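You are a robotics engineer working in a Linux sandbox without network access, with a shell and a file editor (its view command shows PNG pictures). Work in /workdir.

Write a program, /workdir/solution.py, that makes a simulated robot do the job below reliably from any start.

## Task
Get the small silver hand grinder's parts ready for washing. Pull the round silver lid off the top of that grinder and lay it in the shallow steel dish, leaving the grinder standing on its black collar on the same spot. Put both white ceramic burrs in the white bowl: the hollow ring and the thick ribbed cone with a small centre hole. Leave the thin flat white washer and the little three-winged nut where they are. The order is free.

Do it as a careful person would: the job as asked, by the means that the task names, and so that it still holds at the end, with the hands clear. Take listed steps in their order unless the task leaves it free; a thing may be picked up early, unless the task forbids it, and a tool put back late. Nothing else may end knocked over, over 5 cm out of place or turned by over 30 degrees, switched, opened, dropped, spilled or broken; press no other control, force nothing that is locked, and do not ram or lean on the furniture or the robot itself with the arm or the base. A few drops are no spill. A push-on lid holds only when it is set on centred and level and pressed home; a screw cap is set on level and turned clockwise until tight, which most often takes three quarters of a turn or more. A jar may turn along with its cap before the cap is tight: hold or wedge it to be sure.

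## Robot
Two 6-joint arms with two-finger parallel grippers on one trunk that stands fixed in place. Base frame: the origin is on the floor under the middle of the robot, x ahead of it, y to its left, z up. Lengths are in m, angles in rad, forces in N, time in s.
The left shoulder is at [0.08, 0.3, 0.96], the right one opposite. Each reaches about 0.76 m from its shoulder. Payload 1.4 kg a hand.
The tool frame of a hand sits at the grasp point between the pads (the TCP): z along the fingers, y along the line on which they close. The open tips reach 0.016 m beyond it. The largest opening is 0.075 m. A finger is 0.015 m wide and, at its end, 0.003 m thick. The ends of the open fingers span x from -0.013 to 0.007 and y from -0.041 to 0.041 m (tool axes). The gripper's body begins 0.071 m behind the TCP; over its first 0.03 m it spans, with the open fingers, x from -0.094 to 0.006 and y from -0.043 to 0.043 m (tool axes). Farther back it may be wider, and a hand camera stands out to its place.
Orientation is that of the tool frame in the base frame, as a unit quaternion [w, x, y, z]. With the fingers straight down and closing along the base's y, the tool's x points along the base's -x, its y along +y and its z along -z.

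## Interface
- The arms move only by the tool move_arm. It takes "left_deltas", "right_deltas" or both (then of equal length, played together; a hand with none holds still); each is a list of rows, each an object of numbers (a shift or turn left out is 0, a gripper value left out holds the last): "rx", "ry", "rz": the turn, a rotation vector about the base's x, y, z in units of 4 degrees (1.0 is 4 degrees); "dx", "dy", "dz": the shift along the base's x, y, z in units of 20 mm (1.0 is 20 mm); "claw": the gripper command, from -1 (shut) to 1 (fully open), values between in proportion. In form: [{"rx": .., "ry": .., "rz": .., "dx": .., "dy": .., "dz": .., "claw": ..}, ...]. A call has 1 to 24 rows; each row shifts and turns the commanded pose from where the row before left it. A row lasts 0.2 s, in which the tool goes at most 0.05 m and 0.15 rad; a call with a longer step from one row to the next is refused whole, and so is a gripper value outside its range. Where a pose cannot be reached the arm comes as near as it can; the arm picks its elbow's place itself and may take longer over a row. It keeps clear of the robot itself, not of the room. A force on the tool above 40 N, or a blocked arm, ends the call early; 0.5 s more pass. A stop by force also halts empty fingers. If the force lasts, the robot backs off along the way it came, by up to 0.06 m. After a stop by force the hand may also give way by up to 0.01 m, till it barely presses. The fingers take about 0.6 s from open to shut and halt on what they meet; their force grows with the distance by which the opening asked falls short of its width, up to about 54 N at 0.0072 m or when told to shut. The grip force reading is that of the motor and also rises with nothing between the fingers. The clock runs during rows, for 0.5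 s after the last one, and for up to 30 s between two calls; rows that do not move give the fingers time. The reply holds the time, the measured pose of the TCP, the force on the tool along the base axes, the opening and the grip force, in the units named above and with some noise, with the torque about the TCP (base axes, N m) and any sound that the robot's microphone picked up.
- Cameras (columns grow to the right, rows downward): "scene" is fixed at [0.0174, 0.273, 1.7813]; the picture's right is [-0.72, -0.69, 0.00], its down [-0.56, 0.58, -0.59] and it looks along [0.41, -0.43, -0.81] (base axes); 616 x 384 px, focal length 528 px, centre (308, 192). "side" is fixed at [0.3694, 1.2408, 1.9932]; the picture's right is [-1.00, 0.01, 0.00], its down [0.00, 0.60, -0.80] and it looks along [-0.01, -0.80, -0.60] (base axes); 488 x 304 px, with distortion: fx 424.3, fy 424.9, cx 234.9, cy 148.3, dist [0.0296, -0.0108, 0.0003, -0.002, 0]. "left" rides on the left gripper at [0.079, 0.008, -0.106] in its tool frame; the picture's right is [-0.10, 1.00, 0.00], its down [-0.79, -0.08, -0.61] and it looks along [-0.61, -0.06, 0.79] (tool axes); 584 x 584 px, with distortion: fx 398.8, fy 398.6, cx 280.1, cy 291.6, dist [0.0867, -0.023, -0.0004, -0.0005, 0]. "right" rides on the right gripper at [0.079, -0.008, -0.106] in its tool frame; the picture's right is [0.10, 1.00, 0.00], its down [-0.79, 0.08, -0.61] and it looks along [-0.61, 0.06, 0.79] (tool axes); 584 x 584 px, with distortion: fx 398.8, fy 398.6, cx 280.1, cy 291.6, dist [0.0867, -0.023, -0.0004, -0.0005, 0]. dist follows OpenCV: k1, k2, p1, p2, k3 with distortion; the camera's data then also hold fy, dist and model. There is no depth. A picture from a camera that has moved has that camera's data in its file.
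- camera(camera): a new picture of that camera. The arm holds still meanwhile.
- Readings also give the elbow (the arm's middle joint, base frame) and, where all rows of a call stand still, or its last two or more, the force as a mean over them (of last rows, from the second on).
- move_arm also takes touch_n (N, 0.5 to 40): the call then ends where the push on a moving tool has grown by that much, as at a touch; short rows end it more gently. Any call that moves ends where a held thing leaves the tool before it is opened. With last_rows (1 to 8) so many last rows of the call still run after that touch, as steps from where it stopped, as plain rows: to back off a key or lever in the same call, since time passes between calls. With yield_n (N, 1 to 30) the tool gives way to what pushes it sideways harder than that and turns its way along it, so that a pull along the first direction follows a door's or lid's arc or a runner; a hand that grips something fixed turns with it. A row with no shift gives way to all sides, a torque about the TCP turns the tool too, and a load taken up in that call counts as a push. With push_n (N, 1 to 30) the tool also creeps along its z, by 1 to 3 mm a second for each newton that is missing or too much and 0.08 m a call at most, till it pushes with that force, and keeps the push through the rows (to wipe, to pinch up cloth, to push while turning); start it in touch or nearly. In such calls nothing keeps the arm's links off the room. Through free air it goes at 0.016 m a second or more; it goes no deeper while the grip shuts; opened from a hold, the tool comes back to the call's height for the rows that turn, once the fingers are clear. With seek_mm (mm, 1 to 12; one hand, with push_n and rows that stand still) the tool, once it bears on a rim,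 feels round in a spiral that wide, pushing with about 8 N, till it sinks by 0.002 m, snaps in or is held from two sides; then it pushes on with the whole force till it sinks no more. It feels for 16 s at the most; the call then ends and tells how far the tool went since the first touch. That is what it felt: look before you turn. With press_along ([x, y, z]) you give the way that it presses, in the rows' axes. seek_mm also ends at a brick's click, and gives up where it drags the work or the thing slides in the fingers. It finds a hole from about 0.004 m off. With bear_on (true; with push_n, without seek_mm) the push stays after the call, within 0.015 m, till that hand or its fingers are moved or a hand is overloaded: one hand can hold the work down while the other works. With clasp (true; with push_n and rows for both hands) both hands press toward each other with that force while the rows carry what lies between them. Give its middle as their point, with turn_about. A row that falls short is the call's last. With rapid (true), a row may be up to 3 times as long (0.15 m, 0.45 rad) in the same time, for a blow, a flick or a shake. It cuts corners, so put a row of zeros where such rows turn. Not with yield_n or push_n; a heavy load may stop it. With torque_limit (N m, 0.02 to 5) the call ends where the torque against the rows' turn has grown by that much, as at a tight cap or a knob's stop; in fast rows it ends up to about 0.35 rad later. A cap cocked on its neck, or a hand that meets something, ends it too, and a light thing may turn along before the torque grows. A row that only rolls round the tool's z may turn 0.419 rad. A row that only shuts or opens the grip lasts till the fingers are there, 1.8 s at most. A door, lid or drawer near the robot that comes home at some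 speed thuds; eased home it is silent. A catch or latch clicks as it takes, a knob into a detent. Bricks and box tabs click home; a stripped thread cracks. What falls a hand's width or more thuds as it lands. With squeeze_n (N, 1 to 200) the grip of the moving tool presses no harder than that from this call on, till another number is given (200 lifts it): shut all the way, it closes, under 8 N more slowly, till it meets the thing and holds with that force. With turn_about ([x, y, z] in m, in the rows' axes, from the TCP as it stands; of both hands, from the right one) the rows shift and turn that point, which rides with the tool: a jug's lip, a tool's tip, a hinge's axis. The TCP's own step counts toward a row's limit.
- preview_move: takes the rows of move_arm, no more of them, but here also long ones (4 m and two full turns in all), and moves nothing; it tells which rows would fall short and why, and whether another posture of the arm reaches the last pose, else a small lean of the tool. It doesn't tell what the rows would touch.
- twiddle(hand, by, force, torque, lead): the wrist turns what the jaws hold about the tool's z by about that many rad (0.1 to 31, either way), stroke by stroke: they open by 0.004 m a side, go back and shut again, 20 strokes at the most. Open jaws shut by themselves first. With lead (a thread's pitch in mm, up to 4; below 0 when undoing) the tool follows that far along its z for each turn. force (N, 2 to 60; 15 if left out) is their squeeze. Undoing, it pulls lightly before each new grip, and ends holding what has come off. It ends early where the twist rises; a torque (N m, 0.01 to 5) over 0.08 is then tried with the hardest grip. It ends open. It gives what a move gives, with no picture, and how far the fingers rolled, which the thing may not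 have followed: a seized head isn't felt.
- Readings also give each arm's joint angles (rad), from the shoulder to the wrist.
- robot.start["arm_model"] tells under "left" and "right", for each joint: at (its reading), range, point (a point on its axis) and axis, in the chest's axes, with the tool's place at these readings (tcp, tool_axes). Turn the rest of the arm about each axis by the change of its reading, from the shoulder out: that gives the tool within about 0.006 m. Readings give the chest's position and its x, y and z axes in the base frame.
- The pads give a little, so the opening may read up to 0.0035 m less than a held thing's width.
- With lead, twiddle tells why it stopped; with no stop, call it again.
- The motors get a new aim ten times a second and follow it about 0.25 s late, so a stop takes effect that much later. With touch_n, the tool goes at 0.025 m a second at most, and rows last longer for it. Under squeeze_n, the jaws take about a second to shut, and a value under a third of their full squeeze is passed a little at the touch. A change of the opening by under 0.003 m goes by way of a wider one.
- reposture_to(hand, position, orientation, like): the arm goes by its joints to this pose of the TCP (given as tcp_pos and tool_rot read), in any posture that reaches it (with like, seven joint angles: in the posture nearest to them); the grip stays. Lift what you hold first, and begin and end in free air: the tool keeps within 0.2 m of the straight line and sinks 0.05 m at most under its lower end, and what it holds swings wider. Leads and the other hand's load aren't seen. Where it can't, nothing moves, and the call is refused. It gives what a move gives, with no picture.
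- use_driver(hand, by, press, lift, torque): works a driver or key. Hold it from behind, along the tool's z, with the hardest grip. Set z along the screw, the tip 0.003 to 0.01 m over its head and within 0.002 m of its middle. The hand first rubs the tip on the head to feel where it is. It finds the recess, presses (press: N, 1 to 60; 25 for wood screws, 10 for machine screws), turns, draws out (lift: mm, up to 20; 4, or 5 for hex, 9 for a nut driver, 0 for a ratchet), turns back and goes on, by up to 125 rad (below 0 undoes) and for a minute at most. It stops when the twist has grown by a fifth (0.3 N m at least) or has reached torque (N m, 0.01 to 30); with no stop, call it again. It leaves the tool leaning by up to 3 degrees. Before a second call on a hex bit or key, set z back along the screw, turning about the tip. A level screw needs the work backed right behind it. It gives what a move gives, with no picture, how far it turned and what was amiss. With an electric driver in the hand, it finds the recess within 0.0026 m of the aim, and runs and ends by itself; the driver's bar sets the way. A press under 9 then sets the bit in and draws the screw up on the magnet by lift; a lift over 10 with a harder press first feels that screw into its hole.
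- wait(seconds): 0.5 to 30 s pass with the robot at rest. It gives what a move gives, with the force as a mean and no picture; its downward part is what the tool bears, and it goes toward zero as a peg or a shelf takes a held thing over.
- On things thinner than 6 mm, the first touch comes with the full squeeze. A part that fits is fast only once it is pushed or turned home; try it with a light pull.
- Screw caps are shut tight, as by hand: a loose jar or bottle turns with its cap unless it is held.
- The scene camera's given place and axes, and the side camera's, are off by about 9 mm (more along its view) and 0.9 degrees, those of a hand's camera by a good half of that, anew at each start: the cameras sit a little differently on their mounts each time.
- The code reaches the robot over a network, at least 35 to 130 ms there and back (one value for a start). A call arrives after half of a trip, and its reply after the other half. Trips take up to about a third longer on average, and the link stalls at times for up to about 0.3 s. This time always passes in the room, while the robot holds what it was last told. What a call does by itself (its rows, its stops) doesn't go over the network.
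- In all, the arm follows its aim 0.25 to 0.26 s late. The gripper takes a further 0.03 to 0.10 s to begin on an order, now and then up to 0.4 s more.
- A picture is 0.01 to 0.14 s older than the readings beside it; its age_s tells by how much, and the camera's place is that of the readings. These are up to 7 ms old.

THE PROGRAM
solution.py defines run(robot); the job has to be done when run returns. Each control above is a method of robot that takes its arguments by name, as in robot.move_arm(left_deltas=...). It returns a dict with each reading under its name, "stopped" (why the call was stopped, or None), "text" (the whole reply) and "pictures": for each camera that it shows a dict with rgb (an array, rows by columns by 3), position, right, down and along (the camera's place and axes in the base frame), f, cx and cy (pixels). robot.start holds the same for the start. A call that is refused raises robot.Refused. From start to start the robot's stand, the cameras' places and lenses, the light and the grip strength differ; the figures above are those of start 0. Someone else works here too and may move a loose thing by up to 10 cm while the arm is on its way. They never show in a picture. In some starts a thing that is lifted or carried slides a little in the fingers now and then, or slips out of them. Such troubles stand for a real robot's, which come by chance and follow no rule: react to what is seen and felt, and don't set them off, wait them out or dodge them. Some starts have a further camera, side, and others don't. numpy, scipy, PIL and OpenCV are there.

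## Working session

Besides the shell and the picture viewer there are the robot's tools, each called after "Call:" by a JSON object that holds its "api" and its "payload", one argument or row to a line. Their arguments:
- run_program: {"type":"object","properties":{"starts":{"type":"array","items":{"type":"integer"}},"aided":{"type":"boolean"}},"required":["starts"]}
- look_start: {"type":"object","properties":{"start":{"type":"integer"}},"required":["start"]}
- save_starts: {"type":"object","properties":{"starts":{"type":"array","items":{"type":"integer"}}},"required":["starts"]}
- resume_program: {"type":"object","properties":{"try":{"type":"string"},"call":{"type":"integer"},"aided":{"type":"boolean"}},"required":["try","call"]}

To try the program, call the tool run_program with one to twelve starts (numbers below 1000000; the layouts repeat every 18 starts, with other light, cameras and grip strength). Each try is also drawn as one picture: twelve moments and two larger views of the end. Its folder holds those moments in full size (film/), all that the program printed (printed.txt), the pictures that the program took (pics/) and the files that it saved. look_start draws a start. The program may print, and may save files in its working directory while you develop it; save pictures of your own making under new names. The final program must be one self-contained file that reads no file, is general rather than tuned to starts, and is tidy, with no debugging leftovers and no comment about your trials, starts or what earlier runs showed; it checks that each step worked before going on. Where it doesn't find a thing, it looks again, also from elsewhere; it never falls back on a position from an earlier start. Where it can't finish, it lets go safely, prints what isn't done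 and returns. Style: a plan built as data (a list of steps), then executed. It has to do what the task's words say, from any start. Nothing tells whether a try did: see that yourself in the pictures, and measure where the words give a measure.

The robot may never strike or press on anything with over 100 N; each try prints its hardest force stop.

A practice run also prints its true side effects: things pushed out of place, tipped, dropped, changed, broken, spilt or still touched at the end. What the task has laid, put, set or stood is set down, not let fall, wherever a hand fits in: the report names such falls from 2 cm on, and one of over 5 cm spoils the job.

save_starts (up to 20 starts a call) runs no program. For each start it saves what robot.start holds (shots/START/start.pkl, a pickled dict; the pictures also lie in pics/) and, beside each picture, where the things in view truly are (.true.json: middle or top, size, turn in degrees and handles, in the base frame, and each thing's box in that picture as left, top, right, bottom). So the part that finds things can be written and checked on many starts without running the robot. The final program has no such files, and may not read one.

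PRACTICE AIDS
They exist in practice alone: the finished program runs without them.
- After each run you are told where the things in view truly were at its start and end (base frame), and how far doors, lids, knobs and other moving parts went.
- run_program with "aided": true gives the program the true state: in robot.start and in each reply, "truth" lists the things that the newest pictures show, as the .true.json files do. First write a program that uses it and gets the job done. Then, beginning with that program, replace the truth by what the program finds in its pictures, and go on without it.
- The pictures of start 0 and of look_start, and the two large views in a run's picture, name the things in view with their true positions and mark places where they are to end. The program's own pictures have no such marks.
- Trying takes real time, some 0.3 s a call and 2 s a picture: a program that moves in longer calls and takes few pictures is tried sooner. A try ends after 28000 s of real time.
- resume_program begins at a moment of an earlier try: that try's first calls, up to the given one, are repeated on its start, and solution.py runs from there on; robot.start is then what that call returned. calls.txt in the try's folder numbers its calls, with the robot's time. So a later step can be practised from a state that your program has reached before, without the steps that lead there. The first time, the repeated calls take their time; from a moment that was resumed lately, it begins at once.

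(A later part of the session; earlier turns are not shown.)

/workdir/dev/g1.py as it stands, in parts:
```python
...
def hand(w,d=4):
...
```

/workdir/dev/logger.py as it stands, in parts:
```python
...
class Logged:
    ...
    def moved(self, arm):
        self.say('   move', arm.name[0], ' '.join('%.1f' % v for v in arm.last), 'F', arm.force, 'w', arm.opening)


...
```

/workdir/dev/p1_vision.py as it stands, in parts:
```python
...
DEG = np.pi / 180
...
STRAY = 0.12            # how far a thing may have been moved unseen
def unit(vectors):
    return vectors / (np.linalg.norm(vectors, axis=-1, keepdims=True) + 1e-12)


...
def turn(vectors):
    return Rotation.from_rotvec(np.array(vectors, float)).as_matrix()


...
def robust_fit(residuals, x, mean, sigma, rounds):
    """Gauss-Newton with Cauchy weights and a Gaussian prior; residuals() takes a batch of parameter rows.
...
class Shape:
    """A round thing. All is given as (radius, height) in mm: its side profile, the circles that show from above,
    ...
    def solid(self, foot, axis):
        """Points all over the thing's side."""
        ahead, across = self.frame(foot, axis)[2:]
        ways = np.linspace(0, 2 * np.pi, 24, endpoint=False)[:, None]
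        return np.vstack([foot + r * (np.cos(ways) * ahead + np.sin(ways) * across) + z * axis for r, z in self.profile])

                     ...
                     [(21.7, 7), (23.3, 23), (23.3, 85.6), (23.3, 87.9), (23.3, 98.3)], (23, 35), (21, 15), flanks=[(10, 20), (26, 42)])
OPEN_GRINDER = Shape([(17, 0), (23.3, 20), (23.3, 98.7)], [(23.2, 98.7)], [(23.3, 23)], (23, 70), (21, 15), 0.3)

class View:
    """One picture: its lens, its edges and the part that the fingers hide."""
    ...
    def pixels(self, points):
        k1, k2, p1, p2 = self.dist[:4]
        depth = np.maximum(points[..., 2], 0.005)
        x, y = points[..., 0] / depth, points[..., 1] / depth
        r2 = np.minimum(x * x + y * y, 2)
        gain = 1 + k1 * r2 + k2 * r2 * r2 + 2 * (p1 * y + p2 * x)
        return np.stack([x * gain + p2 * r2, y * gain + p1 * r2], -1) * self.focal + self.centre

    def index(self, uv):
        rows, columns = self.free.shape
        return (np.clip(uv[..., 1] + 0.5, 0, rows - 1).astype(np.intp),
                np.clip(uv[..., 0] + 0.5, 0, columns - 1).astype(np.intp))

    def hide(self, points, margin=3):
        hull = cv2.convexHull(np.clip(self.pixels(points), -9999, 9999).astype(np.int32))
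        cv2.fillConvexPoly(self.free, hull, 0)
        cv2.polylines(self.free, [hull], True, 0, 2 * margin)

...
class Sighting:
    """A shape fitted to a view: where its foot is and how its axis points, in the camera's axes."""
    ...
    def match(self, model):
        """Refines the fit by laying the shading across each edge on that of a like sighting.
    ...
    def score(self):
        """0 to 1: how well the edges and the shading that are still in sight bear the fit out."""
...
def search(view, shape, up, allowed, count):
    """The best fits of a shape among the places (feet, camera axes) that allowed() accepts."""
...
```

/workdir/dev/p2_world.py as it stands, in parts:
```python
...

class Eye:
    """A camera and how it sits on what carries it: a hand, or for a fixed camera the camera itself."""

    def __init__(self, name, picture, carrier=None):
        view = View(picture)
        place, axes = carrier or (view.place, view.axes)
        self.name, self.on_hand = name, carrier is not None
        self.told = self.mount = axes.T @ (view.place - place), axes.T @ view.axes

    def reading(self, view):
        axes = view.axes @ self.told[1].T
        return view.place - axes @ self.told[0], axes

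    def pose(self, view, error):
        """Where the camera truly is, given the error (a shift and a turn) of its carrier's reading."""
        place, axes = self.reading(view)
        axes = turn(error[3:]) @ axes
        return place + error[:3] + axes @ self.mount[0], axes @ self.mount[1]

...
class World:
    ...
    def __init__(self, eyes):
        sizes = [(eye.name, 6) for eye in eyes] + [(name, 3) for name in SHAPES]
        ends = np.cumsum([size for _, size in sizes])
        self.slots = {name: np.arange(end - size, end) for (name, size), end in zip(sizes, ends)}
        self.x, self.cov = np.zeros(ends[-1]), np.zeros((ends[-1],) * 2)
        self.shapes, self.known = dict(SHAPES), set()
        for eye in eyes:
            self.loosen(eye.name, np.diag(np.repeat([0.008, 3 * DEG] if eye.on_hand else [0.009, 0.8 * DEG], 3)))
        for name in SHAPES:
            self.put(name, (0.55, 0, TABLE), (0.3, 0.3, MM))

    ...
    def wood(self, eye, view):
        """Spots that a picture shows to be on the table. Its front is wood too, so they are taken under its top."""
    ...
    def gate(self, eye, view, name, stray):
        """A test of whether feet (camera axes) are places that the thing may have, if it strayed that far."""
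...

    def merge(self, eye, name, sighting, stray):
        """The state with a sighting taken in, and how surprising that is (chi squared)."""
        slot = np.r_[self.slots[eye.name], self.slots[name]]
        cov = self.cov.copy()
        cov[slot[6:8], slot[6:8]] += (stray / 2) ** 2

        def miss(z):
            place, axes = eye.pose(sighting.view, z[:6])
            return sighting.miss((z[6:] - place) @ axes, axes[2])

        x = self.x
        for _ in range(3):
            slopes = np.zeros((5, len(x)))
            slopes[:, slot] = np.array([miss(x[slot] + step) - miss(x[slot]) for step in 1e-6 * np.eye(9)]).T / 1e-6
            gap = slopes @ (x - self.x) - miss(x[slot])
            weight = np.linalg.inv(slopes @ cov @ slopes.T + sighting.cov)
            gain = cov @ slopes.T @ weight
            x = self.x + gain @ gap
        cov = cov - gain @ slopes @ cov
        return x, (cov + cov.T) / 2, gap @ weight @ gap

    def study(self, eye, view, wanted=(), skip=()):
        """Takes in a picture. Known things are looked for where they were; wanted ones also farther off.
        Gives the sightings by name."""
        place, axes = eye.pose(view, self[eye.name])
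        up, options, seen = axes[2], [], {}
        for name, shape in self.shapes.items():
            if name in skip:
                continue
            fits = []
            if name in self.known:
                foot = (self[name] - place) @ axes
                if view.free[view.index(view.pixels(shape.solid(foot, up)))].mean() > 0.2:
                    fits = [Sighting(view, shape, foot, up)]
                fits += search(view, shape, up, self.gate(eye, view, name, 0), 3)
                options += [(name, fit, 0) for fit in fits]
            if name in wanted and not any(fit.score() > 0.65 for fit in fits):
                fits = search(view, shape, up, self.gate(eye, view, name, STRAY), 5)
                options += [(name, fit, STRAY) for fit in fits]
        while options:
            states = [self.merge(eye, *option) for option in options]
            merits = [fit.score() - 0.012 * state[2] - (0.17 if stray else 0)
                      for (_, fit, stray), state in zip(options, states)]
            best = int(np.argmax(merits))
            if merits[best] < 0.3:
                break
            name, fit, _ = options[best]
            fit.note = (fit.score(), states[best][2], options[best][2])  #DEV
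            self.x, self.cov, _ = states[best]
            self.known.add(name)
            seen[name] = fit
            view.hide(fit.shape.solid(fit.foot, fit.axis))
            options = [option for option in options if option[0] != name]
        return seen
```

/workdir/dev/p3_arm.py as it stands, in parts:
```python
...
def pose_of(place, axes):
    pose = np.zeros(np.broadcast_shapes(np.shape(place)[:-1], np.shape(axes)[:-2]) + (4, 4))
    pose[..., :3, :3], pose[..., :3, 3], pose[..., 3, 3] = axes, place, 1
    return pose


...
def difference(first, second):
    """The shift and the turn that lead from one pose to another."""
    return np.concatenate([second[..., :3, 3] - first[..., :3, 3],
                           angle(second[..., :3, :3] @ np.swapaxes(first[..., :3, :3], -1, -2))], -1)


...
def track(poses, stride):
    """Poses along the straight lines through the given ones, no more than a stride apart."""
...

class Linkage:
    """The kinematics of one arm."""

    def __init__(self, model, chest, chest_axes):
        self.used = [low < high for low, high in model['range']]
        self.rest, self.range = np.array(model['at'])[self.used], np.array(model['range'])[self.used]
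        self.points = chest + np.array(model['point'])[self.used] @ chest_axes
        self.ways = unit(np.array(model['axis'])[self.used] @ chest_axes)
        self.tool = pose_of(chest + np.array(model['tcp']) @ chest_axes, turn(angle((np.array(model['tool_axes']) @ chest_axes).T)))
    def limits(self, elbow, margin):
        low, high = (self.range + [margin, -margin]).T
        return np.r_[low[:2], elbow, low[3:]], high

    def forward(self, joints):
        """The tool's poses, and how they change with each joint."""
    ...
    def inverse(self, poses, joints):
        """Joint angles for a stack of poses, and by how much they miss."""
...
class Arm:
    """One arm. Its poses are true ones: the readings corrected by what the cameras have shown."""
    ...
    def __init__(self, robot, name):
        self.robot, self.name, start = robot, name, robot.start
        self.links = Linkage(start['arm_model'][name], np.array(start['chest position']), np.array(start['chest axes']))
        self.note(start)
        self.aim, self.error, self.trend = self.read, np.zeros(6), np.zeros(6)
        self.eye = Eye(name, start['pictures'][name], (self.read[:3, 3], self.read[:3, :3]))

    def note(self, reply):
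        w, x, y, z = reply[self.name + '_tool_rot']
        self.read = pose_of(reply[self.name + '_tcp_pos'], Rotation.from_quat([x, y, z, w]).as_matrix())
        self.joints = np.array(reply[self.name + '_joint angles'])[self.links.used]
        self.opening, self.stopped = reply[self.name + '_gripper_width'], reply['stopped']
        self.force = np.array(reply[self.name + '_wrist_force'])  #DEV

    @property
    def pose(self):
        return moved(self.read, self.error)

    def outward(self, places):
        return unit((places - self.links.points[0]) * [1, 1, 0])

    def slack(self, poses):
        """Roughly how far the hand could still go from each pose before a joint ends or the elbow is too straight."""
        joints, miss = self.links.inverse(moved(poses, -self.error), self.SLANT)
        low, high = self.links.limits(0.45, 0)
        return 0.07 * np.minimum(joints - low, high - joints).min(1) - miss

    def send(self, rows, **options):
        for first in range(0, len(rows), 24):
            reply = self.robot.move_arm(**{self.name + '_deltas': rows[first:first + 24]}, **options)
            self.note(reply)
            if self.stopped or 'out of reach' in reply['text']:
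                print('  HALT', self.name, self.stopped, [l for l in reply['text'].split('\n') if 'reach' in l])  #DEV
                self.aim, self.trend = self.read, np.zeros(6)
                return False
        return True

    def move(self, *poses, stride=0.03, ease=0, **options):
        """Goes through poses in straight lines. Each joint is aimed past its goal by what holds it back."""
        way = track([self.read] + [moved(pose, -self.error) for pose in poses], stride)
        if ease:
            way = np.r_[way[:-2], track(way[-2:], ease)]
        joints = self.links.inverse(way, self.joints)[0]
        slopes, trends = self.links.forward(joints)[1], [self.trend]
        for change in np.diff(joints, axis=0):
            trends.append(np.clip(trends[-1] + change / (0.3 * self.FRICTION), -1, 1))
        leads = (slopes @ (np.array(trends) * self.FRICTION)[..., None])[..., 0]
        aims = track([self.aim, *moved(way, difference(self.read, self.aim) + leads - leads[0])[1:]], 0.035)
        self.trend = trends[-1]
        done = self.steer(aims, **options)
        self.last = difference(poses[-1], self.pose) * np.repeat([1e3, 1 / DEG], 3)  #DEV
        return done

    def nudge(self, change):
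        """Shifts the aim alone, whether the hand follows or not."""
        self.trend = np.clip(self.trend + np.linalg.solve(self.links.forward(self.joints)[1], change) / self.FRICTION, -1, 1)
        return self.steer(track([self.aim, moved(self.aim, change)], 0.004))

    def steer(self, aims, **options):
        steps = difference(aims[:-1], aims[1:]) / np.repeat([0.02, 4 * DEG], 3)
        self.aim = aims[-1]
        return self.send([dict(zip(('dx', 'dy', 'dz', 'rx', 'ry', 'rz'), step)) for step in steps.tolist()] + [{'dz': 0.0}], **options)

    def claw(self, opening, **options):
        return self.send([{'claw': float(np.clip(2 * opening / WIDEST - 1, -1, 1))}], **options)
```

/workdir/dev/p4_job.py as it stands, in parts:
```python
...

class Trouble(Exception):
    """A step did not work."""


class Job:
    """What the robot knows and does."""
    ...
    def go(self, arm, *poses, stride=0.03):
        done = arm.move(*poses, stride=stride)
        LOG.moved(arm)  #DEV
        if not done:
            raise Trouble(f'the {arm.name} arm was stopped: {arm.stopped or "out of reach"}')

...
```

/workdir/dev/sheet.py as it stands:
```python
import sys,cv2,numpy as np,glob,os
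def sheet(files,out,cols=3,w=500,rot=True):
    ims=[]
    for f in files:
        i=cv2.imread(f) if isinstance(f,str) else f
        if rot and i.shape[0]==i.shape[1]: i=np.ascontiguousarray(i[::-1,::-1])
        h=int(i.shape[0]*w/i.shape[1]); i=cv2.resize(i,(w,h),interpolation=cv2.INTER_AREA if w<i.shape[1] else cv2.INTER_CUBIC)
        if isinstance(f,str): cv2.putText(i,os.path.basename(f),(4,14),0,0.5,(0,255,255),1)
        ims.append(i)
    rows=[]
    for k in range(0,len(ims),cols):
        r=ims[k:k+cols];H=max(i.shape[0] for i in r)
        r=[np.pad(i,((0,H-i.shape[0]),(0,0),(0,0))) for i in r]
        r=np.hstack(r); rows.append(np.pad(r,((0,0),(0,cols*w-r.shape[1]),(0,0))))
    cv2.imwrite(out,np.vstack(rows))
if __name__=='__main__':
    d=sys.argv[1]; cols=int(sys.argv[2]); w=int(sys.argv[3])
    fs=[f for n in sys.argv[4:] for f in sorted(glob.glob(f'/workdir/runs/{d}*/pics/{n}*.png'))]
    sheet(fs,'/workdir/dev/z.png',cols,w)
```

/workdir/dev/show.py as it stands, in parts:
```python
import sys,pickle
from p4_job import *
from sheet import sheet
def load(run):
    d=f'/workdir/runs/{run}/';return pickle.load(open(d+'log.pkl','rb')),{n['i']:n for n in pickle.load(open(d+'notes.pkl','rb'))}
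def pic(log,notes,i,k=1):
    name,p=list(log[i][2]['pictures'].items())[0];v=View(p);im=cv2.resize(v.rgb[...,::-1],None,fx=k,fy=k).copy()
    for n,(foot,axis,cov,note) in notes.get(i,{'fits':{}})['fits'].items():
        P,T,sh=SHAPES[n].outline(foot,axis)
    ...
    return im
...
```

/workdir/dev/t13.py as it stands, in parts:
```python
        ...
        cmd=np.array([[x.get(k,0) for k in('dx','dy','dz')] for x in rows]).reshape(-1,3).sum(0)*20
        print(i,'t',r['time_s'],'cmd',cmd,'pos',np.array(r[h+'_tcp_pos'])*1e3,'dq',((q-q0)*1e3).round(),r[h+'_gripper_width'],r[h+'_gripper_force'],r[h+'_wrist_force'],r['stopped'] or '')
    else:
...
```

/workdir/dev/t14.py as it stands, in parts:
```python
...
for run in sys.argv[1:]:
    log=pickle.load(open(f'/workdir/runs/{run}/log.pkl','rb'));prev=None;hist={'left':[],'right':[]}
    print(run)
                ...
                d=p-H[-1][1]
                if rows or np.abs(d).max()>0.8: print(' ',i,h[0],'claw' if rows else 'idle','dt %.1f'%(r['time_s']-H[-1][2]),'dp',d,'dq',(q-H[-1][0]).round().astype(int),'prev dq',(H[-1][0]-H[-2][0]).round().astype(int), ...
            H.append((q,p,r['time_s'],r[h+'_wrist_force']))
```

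```bash
cd /workdir/dev; cat > t16.py <<'EOF'
import pickle,sys,time
from p4_job import *
np.set_printoptions(precision=1,suppress=True,linewidth=200)
def load(run): return pickle.load(open(f'/workdir/runs/{run}/log.pkl','rb'))
log=load(sys.argv[1]);h=sys.argv[2];lo,hi=int(sys.argv[3]),int(sys.argv[4])
if len(sys.argv)>5:
    b=load(sys.argv[5]);log=[b[i] if e[0] in('old','start') else e for i,e in enumerate(log)]
class R: start=log[0][2]
a=Arm(R,h);E=[];T=[];q=a.joints
for i,(name,kw,r) in enumerate(log):
    if name in('camera','start'): continue
    a.note(r);rows=kw.get(h+'_deltas',[])
    for row in rows: a.aim=moved(a.aim,np.array([row.get(k,0) for k in('dx','dy','dz','rx','ry','rz')])*np.repeat([0.02,4*DEG],3))
    if rows and (r['stopped'] or 'out of reach' in r['text']): a.aim=a.read
    here,J=a.links.forward(a.joints)
    qa=a.links.inverse(moved(here,difference(a.read,a.aim))[None],a.joints)[0][0]
    e=qa-a.joints;tau=J.T@np.r_[r[h+'_wrist_force'],r[h+'_moment']];E.append(e);T.append(tau)
    if lo<=i<=hi: print(i,'e',(e*1e3).round(),'dq',((a.joints-q)*1e3).round(),'tau',tau,r[h+'_gripper_width'])
    q=a.joints
E,T=np.array(E),np.array(T)
for j in range(6):
    p=np.polyfit(E[:,j],T[:,j],1);print(j,'kp %.1f off %.2f res %.2f'%(p[0],p[1],np.std(T[:,j]-np.polyval(p,E[:,j]))),'e range',np.percentile(E[:,j]*1e3,[5,50,95]))
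EOF
python3 t16.py 015_start4 left 59 77; python3 t16.py 016_start4 left 168 216 015_start4
```

```text
59 e [-3.  4.  9. -6. -2. -6.] dq [ -28.  187. -229.   30.  -29.  -12.] tau [ 0.   0.2  1.4  1.1  0.2 -0.1] 0.0747
60 e [-3.  7. 14. -4. -4. -7.] dq [-1.  0.  2. -4.  0.  0.] tau [ 0.4 -0.6 -0.5 -0.3 -0.1  0.1] 0.0747
61 e [ -3.  -2.  32. -20.  -6. -10.] dq [ 0.  7. -5.  9.  1.  0.] tau [-0.4 -0.5  0.3  0.4  0.3 -0. ] 0.0747
63 e [ -6.   3.  16. -13. -11.  -8.] dq [ -26.   97. -138.   19.  -38.  -27.] tau [ 0.3  0.9  2.1  1.6  0.2 -0.1] 0.0747
64 e [ -4.   3.  28. -20.  -4.  -7.] dq [ -4.   0.   2.  -3. -12.   0.] tau [ 0.5 -1.2 -1.2 -0.7 -0.1  0.1] 0.0747
65 e [ -3.   5.  19. -13.  -0.  -6.] dq [  0.   0.  17. -11.   0.   0.] tau [ 0.7 -0.8 -0.2  0.  -0.1  0. ] 0.0747
67 e [ -3.   4.  19. -13.  -0.  -6.] dq [ 0.  2. -2.  0.  0.  0.] tau [ 0.1  0.4  1.1  0.9  0.1 -0. ] 0.0459
69 e [ -3.  -8.  13. -35.   4. -11.] dq [  2.  21. -75.  96.   0.  -1.] tau [-0.6  1.   1.   0.6  0.2  0. ] 0.0459
70 e [ -2. -20.  28. -49.   2.  -7.] dq [ -2.  -2.   7. -14.   0.  -4.] tau [-0.3  2.6  3.2  2.1  0.3 -0.1] 0.0459
71 e [ -2. -28.  35. -56.   3.  -5.] dq [  0.  -2.   7. -12.  -2.  -2.] tau [ 0.5  0.9  0.  -0.3 -0.2  0. ] 0.0459
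72 e [ -2. -35.  33. -47.  -2.  -5.] dq [  0.  -1.  14. -23.   2.   2.] tau [-0.1 -0.2 -1.2 -1.1 -0.2  0. ] 0.0459
73 e [ -3. -44.  37. -48.  -4.  -4.] dq [ 0.  0. -1.  2.  0.  0.] tau [ 0.2  1.  -0.1 -0.5 -0.2  0.1] 0.0459
74 e [ -2. -45.  25. -37.  -2.  -1.] dq [  0.  -9.  17. -12.  -2.   0.] tau [ 0.8  1.7  0.6 -0.1 -0.4  0.1] 0.0459
75 e [ -3. -41.  18. -39.  -4.  -1.] dq [ 0. -7.  2.  9.  0.  0.] tau [ 0.7  0.5 -1.1 -1.1 -0.4  0.1] 0.0459
76 e [ -2. -39.  10. -41.  -4.  -0.] dq [ 0.  0. -4.  5.  0.  0.] tau [ 0.4  1.8 -0.4 -1.  -0.4  0.1] 0.0459
77 e [ -1. -37.  10. -45.  -1.  -4.] dq [  0.   0. -10.   3.  -3.   5.] tau [-0.1  2.2  1.5  0.6 -0.  -0. ] 0.0459
0 kp -56.9 off -0.05 res 0.43 e range [-5.8 -3.3  3. ]
1 kp -31.2 off 0.02 res 0.93 e range [-34.9  -1.5  17.8]
2 kp -45.1 off 0.95 res 1.19 e range [-7.6 12.6 36.9]
3 kp -6.8 off 0.16 res 0.96 e range [-46.8 -15.5  38.7]
4 kp -3.4 off -0.06 res 0.22 e range [-21.6  -4.3  33.8]
5 kp -7.0 off -0.00 res 0.12 e range [-58.8  -3.4   4.6]
169 e [ -3.  -4.  29. -57.   5. -10.] dq [ -7.  16.  28. -63.   3. -12.] tau [ 0.4 -0.4 -0.5 -0.2 -0.2  0. ] 0.0459
171 e [ -3.  -1.  36. -53.   5. -11.] dq [  0.   0.  17. -31.   0.   0.] tau [-0.1 -1.  -0.6 -0.2  0.   0. ] 0.0459
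172 e [ -3.  -1.  36. -54.   5. -11.] dq [0. 0. 0. 0. 0. 0.] tau [ 0.4 -0.7 -0.4 -0.1 -0.1  0. ] 0.0459
174 e [ -3.  -2.  32. -32.   3.  -8.] dq [  0.   0.   7. -27.   6.  -2.] tau [ 0.2 -1.  -0.7 -0.2 -0.1 -0. ] 0.0559
175 e [ -3.  -2.  32. -31.   3.  -8.] dq [0. 0. 0. 0. 0. 0.] tau [-0.1 -1.1 -0.7 -0.2  0.  -0. ] 0.0559
177 e [ -3.  -2.  33. -33.   1.  -8.] dq [ 0.  0.  0.  0.  0. -1.] tau [ 0.4 -0.4 -0.4 -0.1 -0.2  0. ] 0.0462
179 e [  1. -18.  21. -16.  -1.  -3.] dq [ 6. -7. 11. -3.  7.  1.] tau [-0.3  0.9  0.4  0.1  0.  -0. ] 0.0459
180 e [ -0. -22.  25. -15.  -3.  -3.] dq [0. 0. 0. 0. 0. 0.] tau [ 0.2 -0.1 -1.1 -0.9 -0.2  0.1] 0.0459
182 e [ -0. -12.  39. -21.  -4.  -4.] dq [  0.  -2.  21. -37.   0.   0.] tau [ 0.1 -0.5 -0.5 -0.3 -0.1 -0. ] 0.0459
183 e [ -0. -12.  40. -22.  -4.  -4.] dq [0. 0. 0. 0. 0. 0.] tau [ 0.1 -0.8 -0.9 -0.5 -0.1 -0. ] 0.0459
186 e [ -4. -14.  35. -21. -12.  -6.] dq [ -4.   0. -21.  44.   0.   0.] tau [ 0.4 -0.8 -1.2 -0.7 -0.2  0. ] 0.0459
187 e [ -3. -18.  41. -28. -10.  -6.] dq [ 0.  0.  0.  0. -2.  0.] tau [ 0.2  0.5  0.2 -0.  -0.1  0.1] 0.0459
188 e [ -2. -15.  28. -11. -13.  -6.] dq [  0.  -7.  17. -21.  -2.   0.] tau [ 0.2 -0.9 -1.7 -1.1 -0.2  0.1] 0.0459
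189 e [ -2. -15.  22.  -2. -14.  -5.] dq [0. 0. 0. 0. 0. 0.] tau [-0.5 -0.2 -0.7 -0.6  0.1  0.1] 0.0459
190 e [ -2. -14.  14.   7. -15.  -5.] dq [0. 0. 0. 2. 0. 0.] tau [-0.3  0.9  0.5  0.1  0.1  0. ] 0.0459
191 e [ -1. -15.  24. -16.  -7.  -4.] dq [  0.   2. -16.  29.  -7.   2.] tau [ 0.3  0.3  0.2  0.  -0.1  0. ] 0.0459
192 e [ -1. -16.  30. -30.  -4.  -5.] dq [ 2.  0.  2. -1.  2.  0.] tau [-0.  -0.3 -0.3 -0.2  0.  -0. ] 0.0459
193 e [ -1. -15.  30. -35.  -1.  -3.] dq [ 0.  0.  2. -7.  0. -2.] tau [-0.6 -0.5 -0.7 -0.4  0.1 -0. ] 0.0459
194 e [ -0. -16.  31. -39.  -2.  -6.] dq [-2.  0.  3. -6.  2.  4.] tau [ 0.3 -0.2  0.   0.1 -0.   0. ] 0.0459
196 e [ -1.  -5.  27. -13.  -2.  -5.] dq [  2.  -2.  30. -59.   1.   0.] tau [ 0.  -0.8 -1.6 -1.1 -0.2  0.1] 0.0459
197 e [ -1.  -5.  27. -13.  -2.  -5.] dq [0. 0. 0. 0. 0. 0.] tau [ 0.7 -0.6 -1.  -0.6 -0.3  0.1] 0.0459
200 e [ -2.   3.  30. -31.   0.  -9.] dq [ -2.   4. -38.  75.   0.  -7.] tau [ 0.5 -1.6 -1.3 -0.6 -0.1  0. ] 0.0459
201 e [ -2.  -0.  35. -37.  -1.  -7.] dq [  0.   0.   5. -10.   0.   0.] tau [ 0.5 -1.3 -1.  -0.4 -0.1  0. ] 0.0459
202 e [ -1.  -2.  35. -37.   0.  -4.] dq [ 0.  0.  3. -9.  0.  0.] tau [ 0.  -0.8 -0.7 -0.3 -0.  -0. ] 0.0459
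203 e [ -2.  -5.  40. -44.  -1.  -4.] dq [2. 0. 0. 0. 2. 3.] tau [ 0.  -0.   0.4  0.4  0.  -0.1] 0.0459
204 e [ -3.  -7.  32. -23.  -4.  -3.] dq [  0.   0.  11. -24.   0.  -1.] tau [-0.3  0.7  1.9  1.3  0.3 -0.1] 0.0459
205 e [-3. -8. 23. -6. -3. -1.] dq [-2.  0.  2. -2.  0.  1.] tau [-0.2  0.4  0.1 -0.  -0.  -0. ] 0.0459
206 e [ -2. -11.  19.   7.  -2.   0.] dq [ 0.  0. -2.  2. -2.  0.] tau [ 0.   0.7  0.7  0.3  0.  -0. ] 0.0459
207 e [ -2. -13.  14.  21.  -2.   1.] dq [ 0. -2.  2.  0.  0.  0.] tau [ 0.4 -0.1 -0.3 -0.3 -0.1  0.1] 0.0459
208 e [ -1. -15.  22.   6.  -1.  -6.] dq [  0.   2. -14.  27.   2.   9.] tau [-0.6  1.3  1.4  0.8  0.2 -0.1] 0.0459
209 e [ -1. -17.  26.  -2.  -2.  -9.] dq [ 0.  0. -2.  2.  0. -3.] tau [-0.7  0.7  0.7  0.4  0.2 -0. ] 0.0459
211 e [ -0. -12.  42. -23.  -1.  -7.] dq [0. 0. 2. 0. 0. 0.] tau [ 0.1 -0.9 -1.3 -0.8 -0.2  0.1] 0.0459
212 e [ -0. -12.  43. -23.  -1.  -7.] dq [ 0. -2.  0.  0.  0.  0.] tau [ 0.5 -0.9 -1.3 -0.8 -0.3  0. ] 0.0459
214 e [ -0. -12.  41. -22.  -1.  -7.] dq [0. 2. 0. 0. 0. 0.] tau [ 0.6 -0.6 -0.7 -0.5 -0.2  0.1] 0.0559
215 e [ -0. -12.  41. -22.  -1.  -7.] dq [0. 0. 0. 0. 0. 0.] tau [ 0.6 -0.3 -0.5 -0.3 -0.2  0. ] 0.0559
0 kp -41.7 off 0.02 res 0.40 e range [-5.4 -1.8  3.7]
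1 kp -28.5 off -0.41 res 0.87 e range [-29.5  -4.6   8.4]
2 kp -47.9 off 1.04 res 0.98 e range [-0.4 27.3 42.9]
3 kp -2.5 off -0.06 res 0.81 e range [-50.5 -23.1  11.8]
4 kp -3.4 off -0.06 res 0.20 e range [-19.9  -3.4  13.8]
5 kp -7.0 off -0.02 res 0.09 e range [-28.3  -4.1   4.1]
```

```bash
cd /workdir/dev; python3 - <<'EOF'
import pickle,glob,re
seen=set()
for f in sorted(glob.glob('/workdir/runs/0*/log.pkl')):
    try: log=pickle.load(open(f,'rb'))
    except Exception as e: continue
    for i,e in enumerate(log):
        t=e[2].get('text','') if len(e)>2 else ''
        for l in t.split('\n'):
            if re.match(r'(left|right|chest|time)',l) or not l.strip(): continue
            k=re.sub(r'[-\d.]+','#',l)
            if k not in seen: seen.add(k);print(f[14:25],i,l[:260])
EOF
grep -h "true\|(.*\*" /dev/null; grep -H '\*' ../runs/0*/trace.txt | grep -v ' 0.0 0.0 0.0' | cut -c1-200 | awk -F'|' '{print $1 "|" $2}' | grep -v "^../runs/[0-9_a-z]*/trace.txt: *\(6\|12\) look" | head -20
```

```text
../runs/008_start0/trace.txt:    step(job, *names)|
../runs/008_start0/trace.txt:    goal = self.approach(arm, vessel, lambda: self.choose_release(arm, vessel)[0], None, np.array([4, 4, 4]) * MM)|
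../runs/008_start1/trace.txt:    step(job, *names)|
../runs/008_start1/trace.txt:    self.go(arm, *[self.within_reach(arm, backed(pose, back - gone)) for back in (NEAR, HOVER) if back > gone - 0.03], stride=0.015)|
../runs/008_start2/trace.txt:    step(job, *names)|
../runs/008_start2/trace.txt:    goal = self.approach(arm, 'grinder', self.plan_pull, grip.width + 0.016, np.array([2.5, 3, 4]) * MM)|
../runs/010_start2/trace.txt:    step(job, *names)|
../runs/010_start2/trace.txt:    self.go(arm, *shifted(part, UP * 0.008), stride=0.008)|
../runs/013_start4/trace.txt:    step(job, *names)|Traceback (most recent call last):
  File "<stdin>", line 7, in <module>
KeyError: 2
```

```bash
cd /workdir/dev; python3 - <<'EOF'
import pickle,glob,re
seen=set()
for f in sorted(glob.glob('/workdir/runs/0*/log.pkl')):
    try: log=pickle.load(open(f,'rb'))
    except Exception as e: continue
    for i,e in enumerate(log):
        if not isinstance(e,tuple) or len(e)<3: continue
        t=e[2].get('text','')
        for l in t.split('\n'):
            if re.match(r'(left|right|chest|time)',l) or not l.strip(): continue
            k=re.sub(r'[-\d.]+','#',l)
            if k not in seen: seen.add(k);print(f[14:25],i,l[:260])
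EOF
grep -H 'look.*[0-9]\*' ../runs/0*/trace.txt | grep -v "trace.txt: *\(6\|12\) look" | cut -c9-200| head -20
```

```text
004_start0/ 4 taken
005_start1/ 37 stopped in row 6 (right hand): the held thing left the tool; the commanded pose is now the measured one
007_start4/ 22 every row is in reach
008_start1/ 22 stopped in row 6 (left hand): the held thing left the tool; the commanded pose is now the measured one
012_start4/ 56 stops so far: 1
012_start4/ 56 stopped in row 5 (left hand): the arm was blocked (hand on something outside); the commanded pose is now the measured one
015_start4/ 121 heard: pop
```

```bash
cd /workdir/dev; python3 show.py 4 400 015_start4 144 145 147 149 154 30 33 51 2>&1 | tail -3; grep -n "look" ../runs/015_start4/trace.txt | head -16 | cut -c1-170
```

```text
    name,p=list(log[i][2]['pictures'].items())[0];v=View(p);im=cv2.resize(v.rgb[...,::-1],None,fx=k,fy=k).copy()
           ~~~~~~~~~~~~~~~~~~~~~~~~~~~~~~~~~~~^^^
IndexError: list index out of range
3:  6 look l -0.4 0.0 9.0 0.2 -2.1 -0.2 | cone 0.85/1* (4 8) ring 0.85/1* (2 7) cup 0.84/2* (15 -3) grin 0.68/1* (10 5) bowl 0.60/2* (7 -1) wash 0.53/1* t8
5: 12 look r 2.5 -2.5 -1.8 0.8 1.0 -0.5 | bowl 0.82/0 (-0 1) cone 0.86/1 (1 6) grin 0.74/0 (2 4) dish 0.80/1* (2 2) cup 0.60/3 (3 0) t13
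10: 15 look l -3.1 4.2 5.0 0.1 -1.6 -0.7 | ring 0.88/0 (-4 5) wash 0.76/1 (-4 10) cone 0.51/0 (-2 6) bowl 0.44/5 (-2 3) t15
13: 17 look l -3.5 4.2 3.9 0.2 -1.6 -0.7 | ring 0.91/1 (-5 5) wash 0.74/1 (-6 11) bowl 0.35/2 (-2 4) t17
22: 24 look l 0.0 -1.9 3.1 0.0 -2.0 -1.3 | dish 0.69/1 (0 3) bowl 0.70/3 (-2 3) cone 0.74/3 (-2 4) wash 0.66/1 (-4 6) grin 0.58/1 (-1 4) t19
25: 26 look l -3.4 -0.2 2.8 0.0 -2.0 -1.5 | bowl 0.74/1 (-3 5) grin 0.42/2 (0 6) dish 0.55/15 (3 3) t20
29: 32 look l -2.8 -0.4 3.2 0.0 -2.0 -1.5 | grin 0.70/1 (-0 6) cone 0.69/1 (-2 7) bowl 0.61/0 (-3 5) dish 0.57/3 (3 3) t22
34: 35 look l -3.4 1.3 6.2 1.2 -3.0 -1.6 | cone 0.93/1 (-2 6) wash 0.70/1 (-3 8) bowl 0.54/1 (-3 5) t24
37: 40 look l -2.9 3.1 6.6 1.2 -2.8 -1.8 | cone 0.89/1 (-3 5) wash 0.77/2 (-4 6) bowl 0.35/3 (-3 4) t25
46: 47 look l -0.4 -1.2 3.7 0.1 -2.1 -1.7 | wash 0.69/1 (-4 4) dish 0.69/1 (-0 1) bowl 0.50/1 (-2 3) grin 0.41/0 (-2 3) t28
49: 49 look l -1.6 0.6 4.0 0.2 -2.0 -2.0 | bowl 0.85/0 (-2 4) wash 0.65/1 (-4 5) dish 0.53/12 (0 1) grin 0.34/2 (-2 3) t29
53: 55 look l -1.3 -1.6 3.8 0.2 -2.0 -2.1 | bowl 0.83/1 (-2 3) dish 0.68/1 (-0 1) wash 0.64/1 (-4 4) grin 0.46/7 (-1 2) t31
59: 58 look l -1.2 1.4 7.3 0.5 -1.9 -2.0 | grin 0.86/1 (-1 2) bowl 0.40/2 (-2 3) t38
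62: 62 look l -3.7 0.3 7.5 0.8 -1.7 -0.9 | grin 0.89/2 (-1 4) wash 0.86/2 (-4 5) t39
65: 66 look l -3.6 0.2 7.6 0.9 -1.7 -0.7 | grin 0.90/0 (-2 4) wash 0.84/1 (-4 5) t40
71: 78 look l -4.1 0.6 6.8 1.0 -1.3 -0.7 | wash 0.84/1 (-4 5) t41
```

```bash
cd /workdir/dev; python3 - <<'EOF'
import pickle
log=pickle.load(open('/workdir/runs/015_start4/log.pkl','rb'))
print([(i,list(e[2]['pictures'])[0][0]) for i,e in enumerate(log) if e[0]=='camera' and i>138])
EOF
python3 show.py 4 400 015_start4 144 145 147 149 15 24 32 55 2>&1 | tail -1;  python3 show.py 4 400 015_start4 143 145 147 149 15 24 32 55 2>&1 | tail -1
```

```text
[(140, 'r'), (142, 'r'), (144, 'r'), (145, 'l'), (147, 'r'), (149, 'r'), (151, 'r'), (154, 'r'), (157, 'r'), (159, 'l'), (161, 'l'), (163, 'l'), (165, 'l'), (167, 'l')]
IndexError: list index out of range
```

```bash
cd /workdir/dev; python3 show.py 4 400 015_start4 144 145 147 149 15 24 32 55 2>&1 | tail -1
```

```text
(no output)
```

View /workdir/dev/z.png

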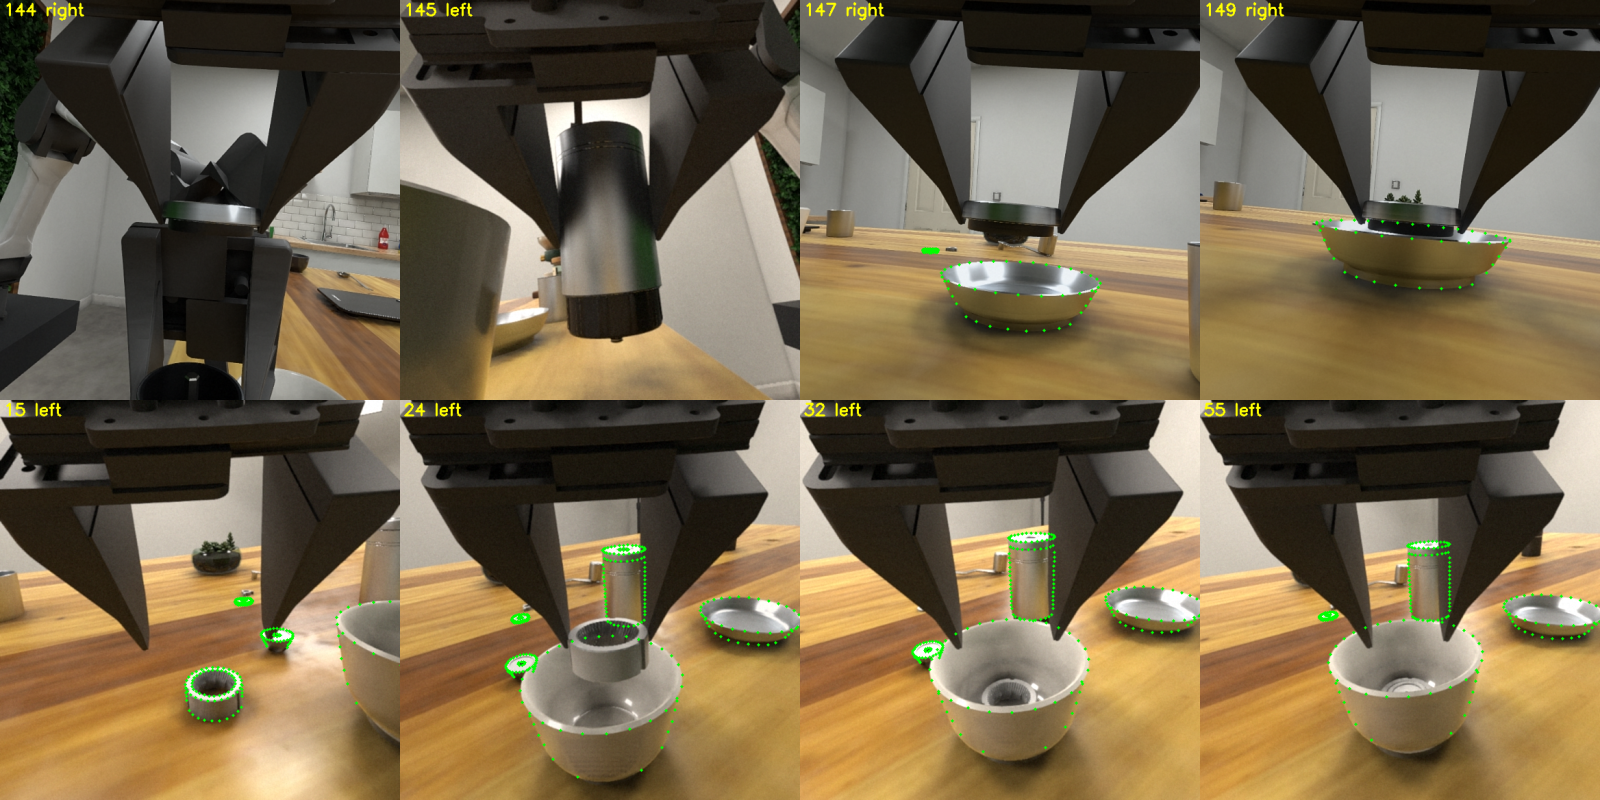

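```bash
cd /workdir/dev; cp p4_job.py old3_p4.py; python3 - <<'EOF'
s=open('p1_vision.py').read()
s=s.replace("OPEN_GRINDER = Shape([(17, 0), (23.3, 20), (23.3, 98.7)], [(23.2, 98.7)], [(23.3, 23)], (23, 70), (21, 15), 0.3)",
"OPEN_GRINDER = Shape([(17, 0), (23.3, 20), (23.3, 98.5)], [(22.5, 98.5)], [(23.3, 23), (23.3, 86.8)], (23, 70), (12, 98.5), 0.5)")
s+='''

class Backdrop:
    """The table and the room in a view, by which the camera's true move since then can be told."""

    def __init__(self, view, foot, up):
        self.view = view
        usable = cv2.erode(view.free, np.ones((21, 21)))
        rows, columns = 3 * np.argwhere(usable[::3, ::3]).T
        rays = np.c_[(np.c_[columns, rows] - view.centre) / view.focal, np.ones(len(rows))]
        nearness = rays @ up / (foot @ up)
        self.points = (rays / np.maximum(nearness, 0.5)[:, None])[view.wood[rows, columns] | (nearness < 0)]

    def locate(self, view, guess):
        """The camera's shift and turn, in the axes that it had."""
        def read(image, uv):
            return map_coordinates(image, (uv[..., 1], uv[..., 0]), order=1)

        def misses(x):
            return (read(now, view.pixels((points - x[..., None, :3]) @ turn(x[..., 3:]))) - wanted) / 0.015

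        x, uv = guess, self.view.pixels(self.points)
        for blur in (7, 4, 2, 1.2):
            then, now = (cv2.GaussianBlur(image, (0, 0), blur) - cv2.GaussianBlur(image, (0, 0), 3 * blur)
                         for image in (np.log(self.view.light + 10), np.log(view.light + 10)))
            grain = read(np.hypot(*np.gradient(then)), uv)
            points, wanted = self.points[grain > np.median(grain)], read(then, uv[grain > np.median(grain)])
            x = robust_fit(misses, x, guess, np.repeat([0.0005, 0.1 * DEG], 3), 5)[0]
        return x if np.all(np.abs(x - guess) < np.repeat([0.008, 2 * DEG], 3)) else guess
'''
open('p1_vision.py','w').write(s)

s=open('p2_world.py').read()
s=s.replace("def merge(self, eye, name, sighting, stray):","def merge(self, eye, name, sighting, stray, doubt=1):")
s=s.replace("slopes @ cov @ slopes.T + sighting.cov)","slopes @ cov @ slopes.T + doubt * sighting.cov)")
a=s.index("    def study(")
s=s[:a]+'''    def study(self, eye, view, wanted=(), skip=()):
        """Takes in a picture. Known things are looked for where they were; those that are wanted,
        or that should be in plain sight, also farther off. Gives the sightings by name."""
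        place, axes = eye.pose(view, self[eye.name])
        up, options, seen = axes[2], [], {}
        for name, shape in self.shapes.items():
            if name in skip:
                continue
            fits, in_sight = [], 0
            if name in self.known:
                foot = (self[name] - place) @ axes
                in_sight = view.free[view.index(view.pixels(shape.solid(foot, up)))].mean()
                fits = [Sighting(view, shape, foot, up)] if in_sight > 0.2 else []
                fits += search(view, shape, up, self.gate(eye, view, name, 0), 3)
                options += [(name, fit, 0) for fit in fits]
            best = max([fit.score() for fit in fits], default=0)
            if best < (0.65 if name in wanted else 0.45 if in_sight > 0.5 else 0):
                fits = search(view, shape, up, self.gate(eye, view, name, STRAY), 5)
                options += [(name, fit, STRAY) for fit in fits]
        while options:
            surprises = [self.merge(eye, *option)[2] for option in options]
            merits = [fit.score() - 0.012 * surprise - (0 if not stray else 0.17 if name in wanted else 0.25)
                      for (name, fit, stray), surprise in zip(options, surprises)]
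            best = int(np.argmax(merits))
            if merits[best] < 0.3:
                break
            name, fit, stray = options[best]
            fit.note = (fit.score(), surprises[best], stray)  #DEV
            self.x, self.cov, _ = self.merge(eye, name, fit, stray, max((0.7 / fit.score()) ** 2, 1) * max(surprises[best] / 3, 1))
            self.known.add(name)
            seen[name] = fit
            view.hide(fit.shape.solid(fit.foot, fit.axis))
            options = [option for option in options if option[0] != name]
        return seen
'''
s=s.replace('''class Eye:''','''class Eye:''').replace('''    """A camera and how it sits on what carries it: a hand, or for a fixed camera the camera itself."""

    def __init__(self, name, picture, carrier=None):
        view = View(picture)
        place, axes = carrier or (view.place, view.axes)
        self.name, self.on_hand = name, carrier is not None
''','''    """A hand's camera and how it sits on that hand."""

    def __init__(self, name, picture, place, axes):
        self.name, view = name, View(picture)
''').replace("[0.008, 3 * DEG] if eye.on_hand else [0.009, 0.8 * DEG], 3)","[0.008, 3 * DEG], 3)").replace("of its carrier's reading","of the hand's reading")
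open('p2_world.py','w').write(s)

s=open('p3_arm.py').read()
s=s.replace("(self.read[:3, 3], self.read[:3, :3]))","self.read[:3, 3], self.read[:3, :3])")
a=s.index("    def note(");b=s.index("    def move(")
s=s[:a]+'''    def note(self, reply):
        w, x, y, z = reply[self.name + '_tool_rot']
        self.read = pose_of(reply[self.name + '_tcp_pos'], Rotation.from_quat([x, y, z, w]).as_matrix())
        self.joints = np.array(reply[self.name + '_joint angles'])[self.links.used]
        self.opening, self.reply = reply[self.name + '_gripper_width'], reply
        self.force = np.array(reply[self.name + '_wrist_force'])  #DEV

    @property
    def pose(self):
        return moved(self.read, self.error)

    @property
    def lead(self):
        """How far the aim lies beyond the hand, which is how hard the soft joints pull."""
        return difference(self.read, self.aim)

    def outward(self, places):
        return unit((places - self.links.points[0]) * [1, 1, 0])

    def slack(self, poses):
        """Roughly how far the hand could still go from each pose before a joint ends or the elbow is too straight."""
        joints, miss = self.links.inverse(moved(poses, -self.error), self.SLANT)
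        low, high = self.links.limits(0.45, 0)
        return 0.07 * np.minimum(joints - low, high - joints).min(1) - miss

    def photo(self):
        picture = self.robot.camera(camera=self.name)['pictures'][self.name]
        self.read = pose_of(*self.eye.reading(View(picture)))
        return picture

    def wait(self, seconds):
        self.note(self.robot.wait(seconds=seconds))

    def send(self, rows, **options):
        for first in range(0, len(rows), 24):
            self.note(self.robot.move_arm(**{self.name + '_deltas': rows[first:first + 24]}, **options))
            if 'reach' in self.reply['text']: print('  REACH', [l for l in self.reply['text'].split('\\n') if 'reach' in l])  #DEV
            if self.reply['stopped']:
                self.aim, self.trend = self.read, np.zeros(6)
                raise Trouble(f'the {self.name} arm was stopped ({self.reply["stopped"]})')

'''+s[b:]
s=s.replace("def move(self, *poses, stride=0.03, ease=0, **options):","def move(self, *poses, stride=0.03):").replace('''        if ease:
            way = np.r_[way[:-2], track(way[-2:], ease)]
''','').replace("moved(way, difference(self.read, self.aim) + leads","moved(way, self.lead + leads").replace("done = self.steer(aims, **options)","self.steer(aims)").replace("        return done\n","        LOG.moved(self)  #DEV\n")
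s=s.replace("        return self.steer(track(","        self.steer(track(").replace("def steer(self, aims, **options):","def steer(self, aims):").replace("        return self.send([dict(","        self.send([dict(").replace(" + [{'dz': 0.0}], **options)"," + [{'dz': 0.0}])").replace("        return self.send([{'claw'","        self.send([{'claw'")
s=s.replace("class Linkage:",'''class Trouble(Exception):
    """A step did not work."""


class Linkage:''')
open('p3_arm.py','w').write(s)
EOF
grep -h "out of reach\|HALT" ../runs/010_start2/trace.txt | head -3; python3 - <<'EOF'
import pickle
log=pickle.load(open('/workdir/runs/010_start2/log.pkl','rb'))
print(log[-1][2]['text'][:600])
EOF
```

```text
 76   HALT left None ["left hand out of reach, approached as far as the arm can: row 6 (row 6: the arm can't take that pose from this posture; short by 0.003 m and 0.017 rad)"]
    raise Trouble(f'the {arm.name} arm was stopped: {arm.stopped or "out of reach"}')
<run_path>.Trouble: the left arm was stopped: out of reach
time_s: 123.5
left_tcp_pos: [0.5397, -0.059, 0.9712]
left_tool_rot: [0.348, 0.609, 0.587, -0.404]
left_wrist_force: [-2.2, 1.3, 0.1]
left_moment: [0.02, -0.07, 0.07]
left_gripper_width: 0.0462
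left_gripper_force: 34.8
left_joint angles: [0.433, 1.173, 0.0, 0.312, 1.047, 0.553, -0.826]
left_elbow: [0.2989, 0.1888, 1.0619]
left hand out of reach, approached as far as the arm can: row 6 (row 6: the arm can't take that pose from this posture; short by 0.003 m and 0.017 rad)
right_tcp_pos: [0.3613, -0.2279, 1.122]
right_tool_rot: [0.238, -0.253, 0.936, 0.064]
right_wrist_force: [-1.5, -1.1, 0.1]
ri
```

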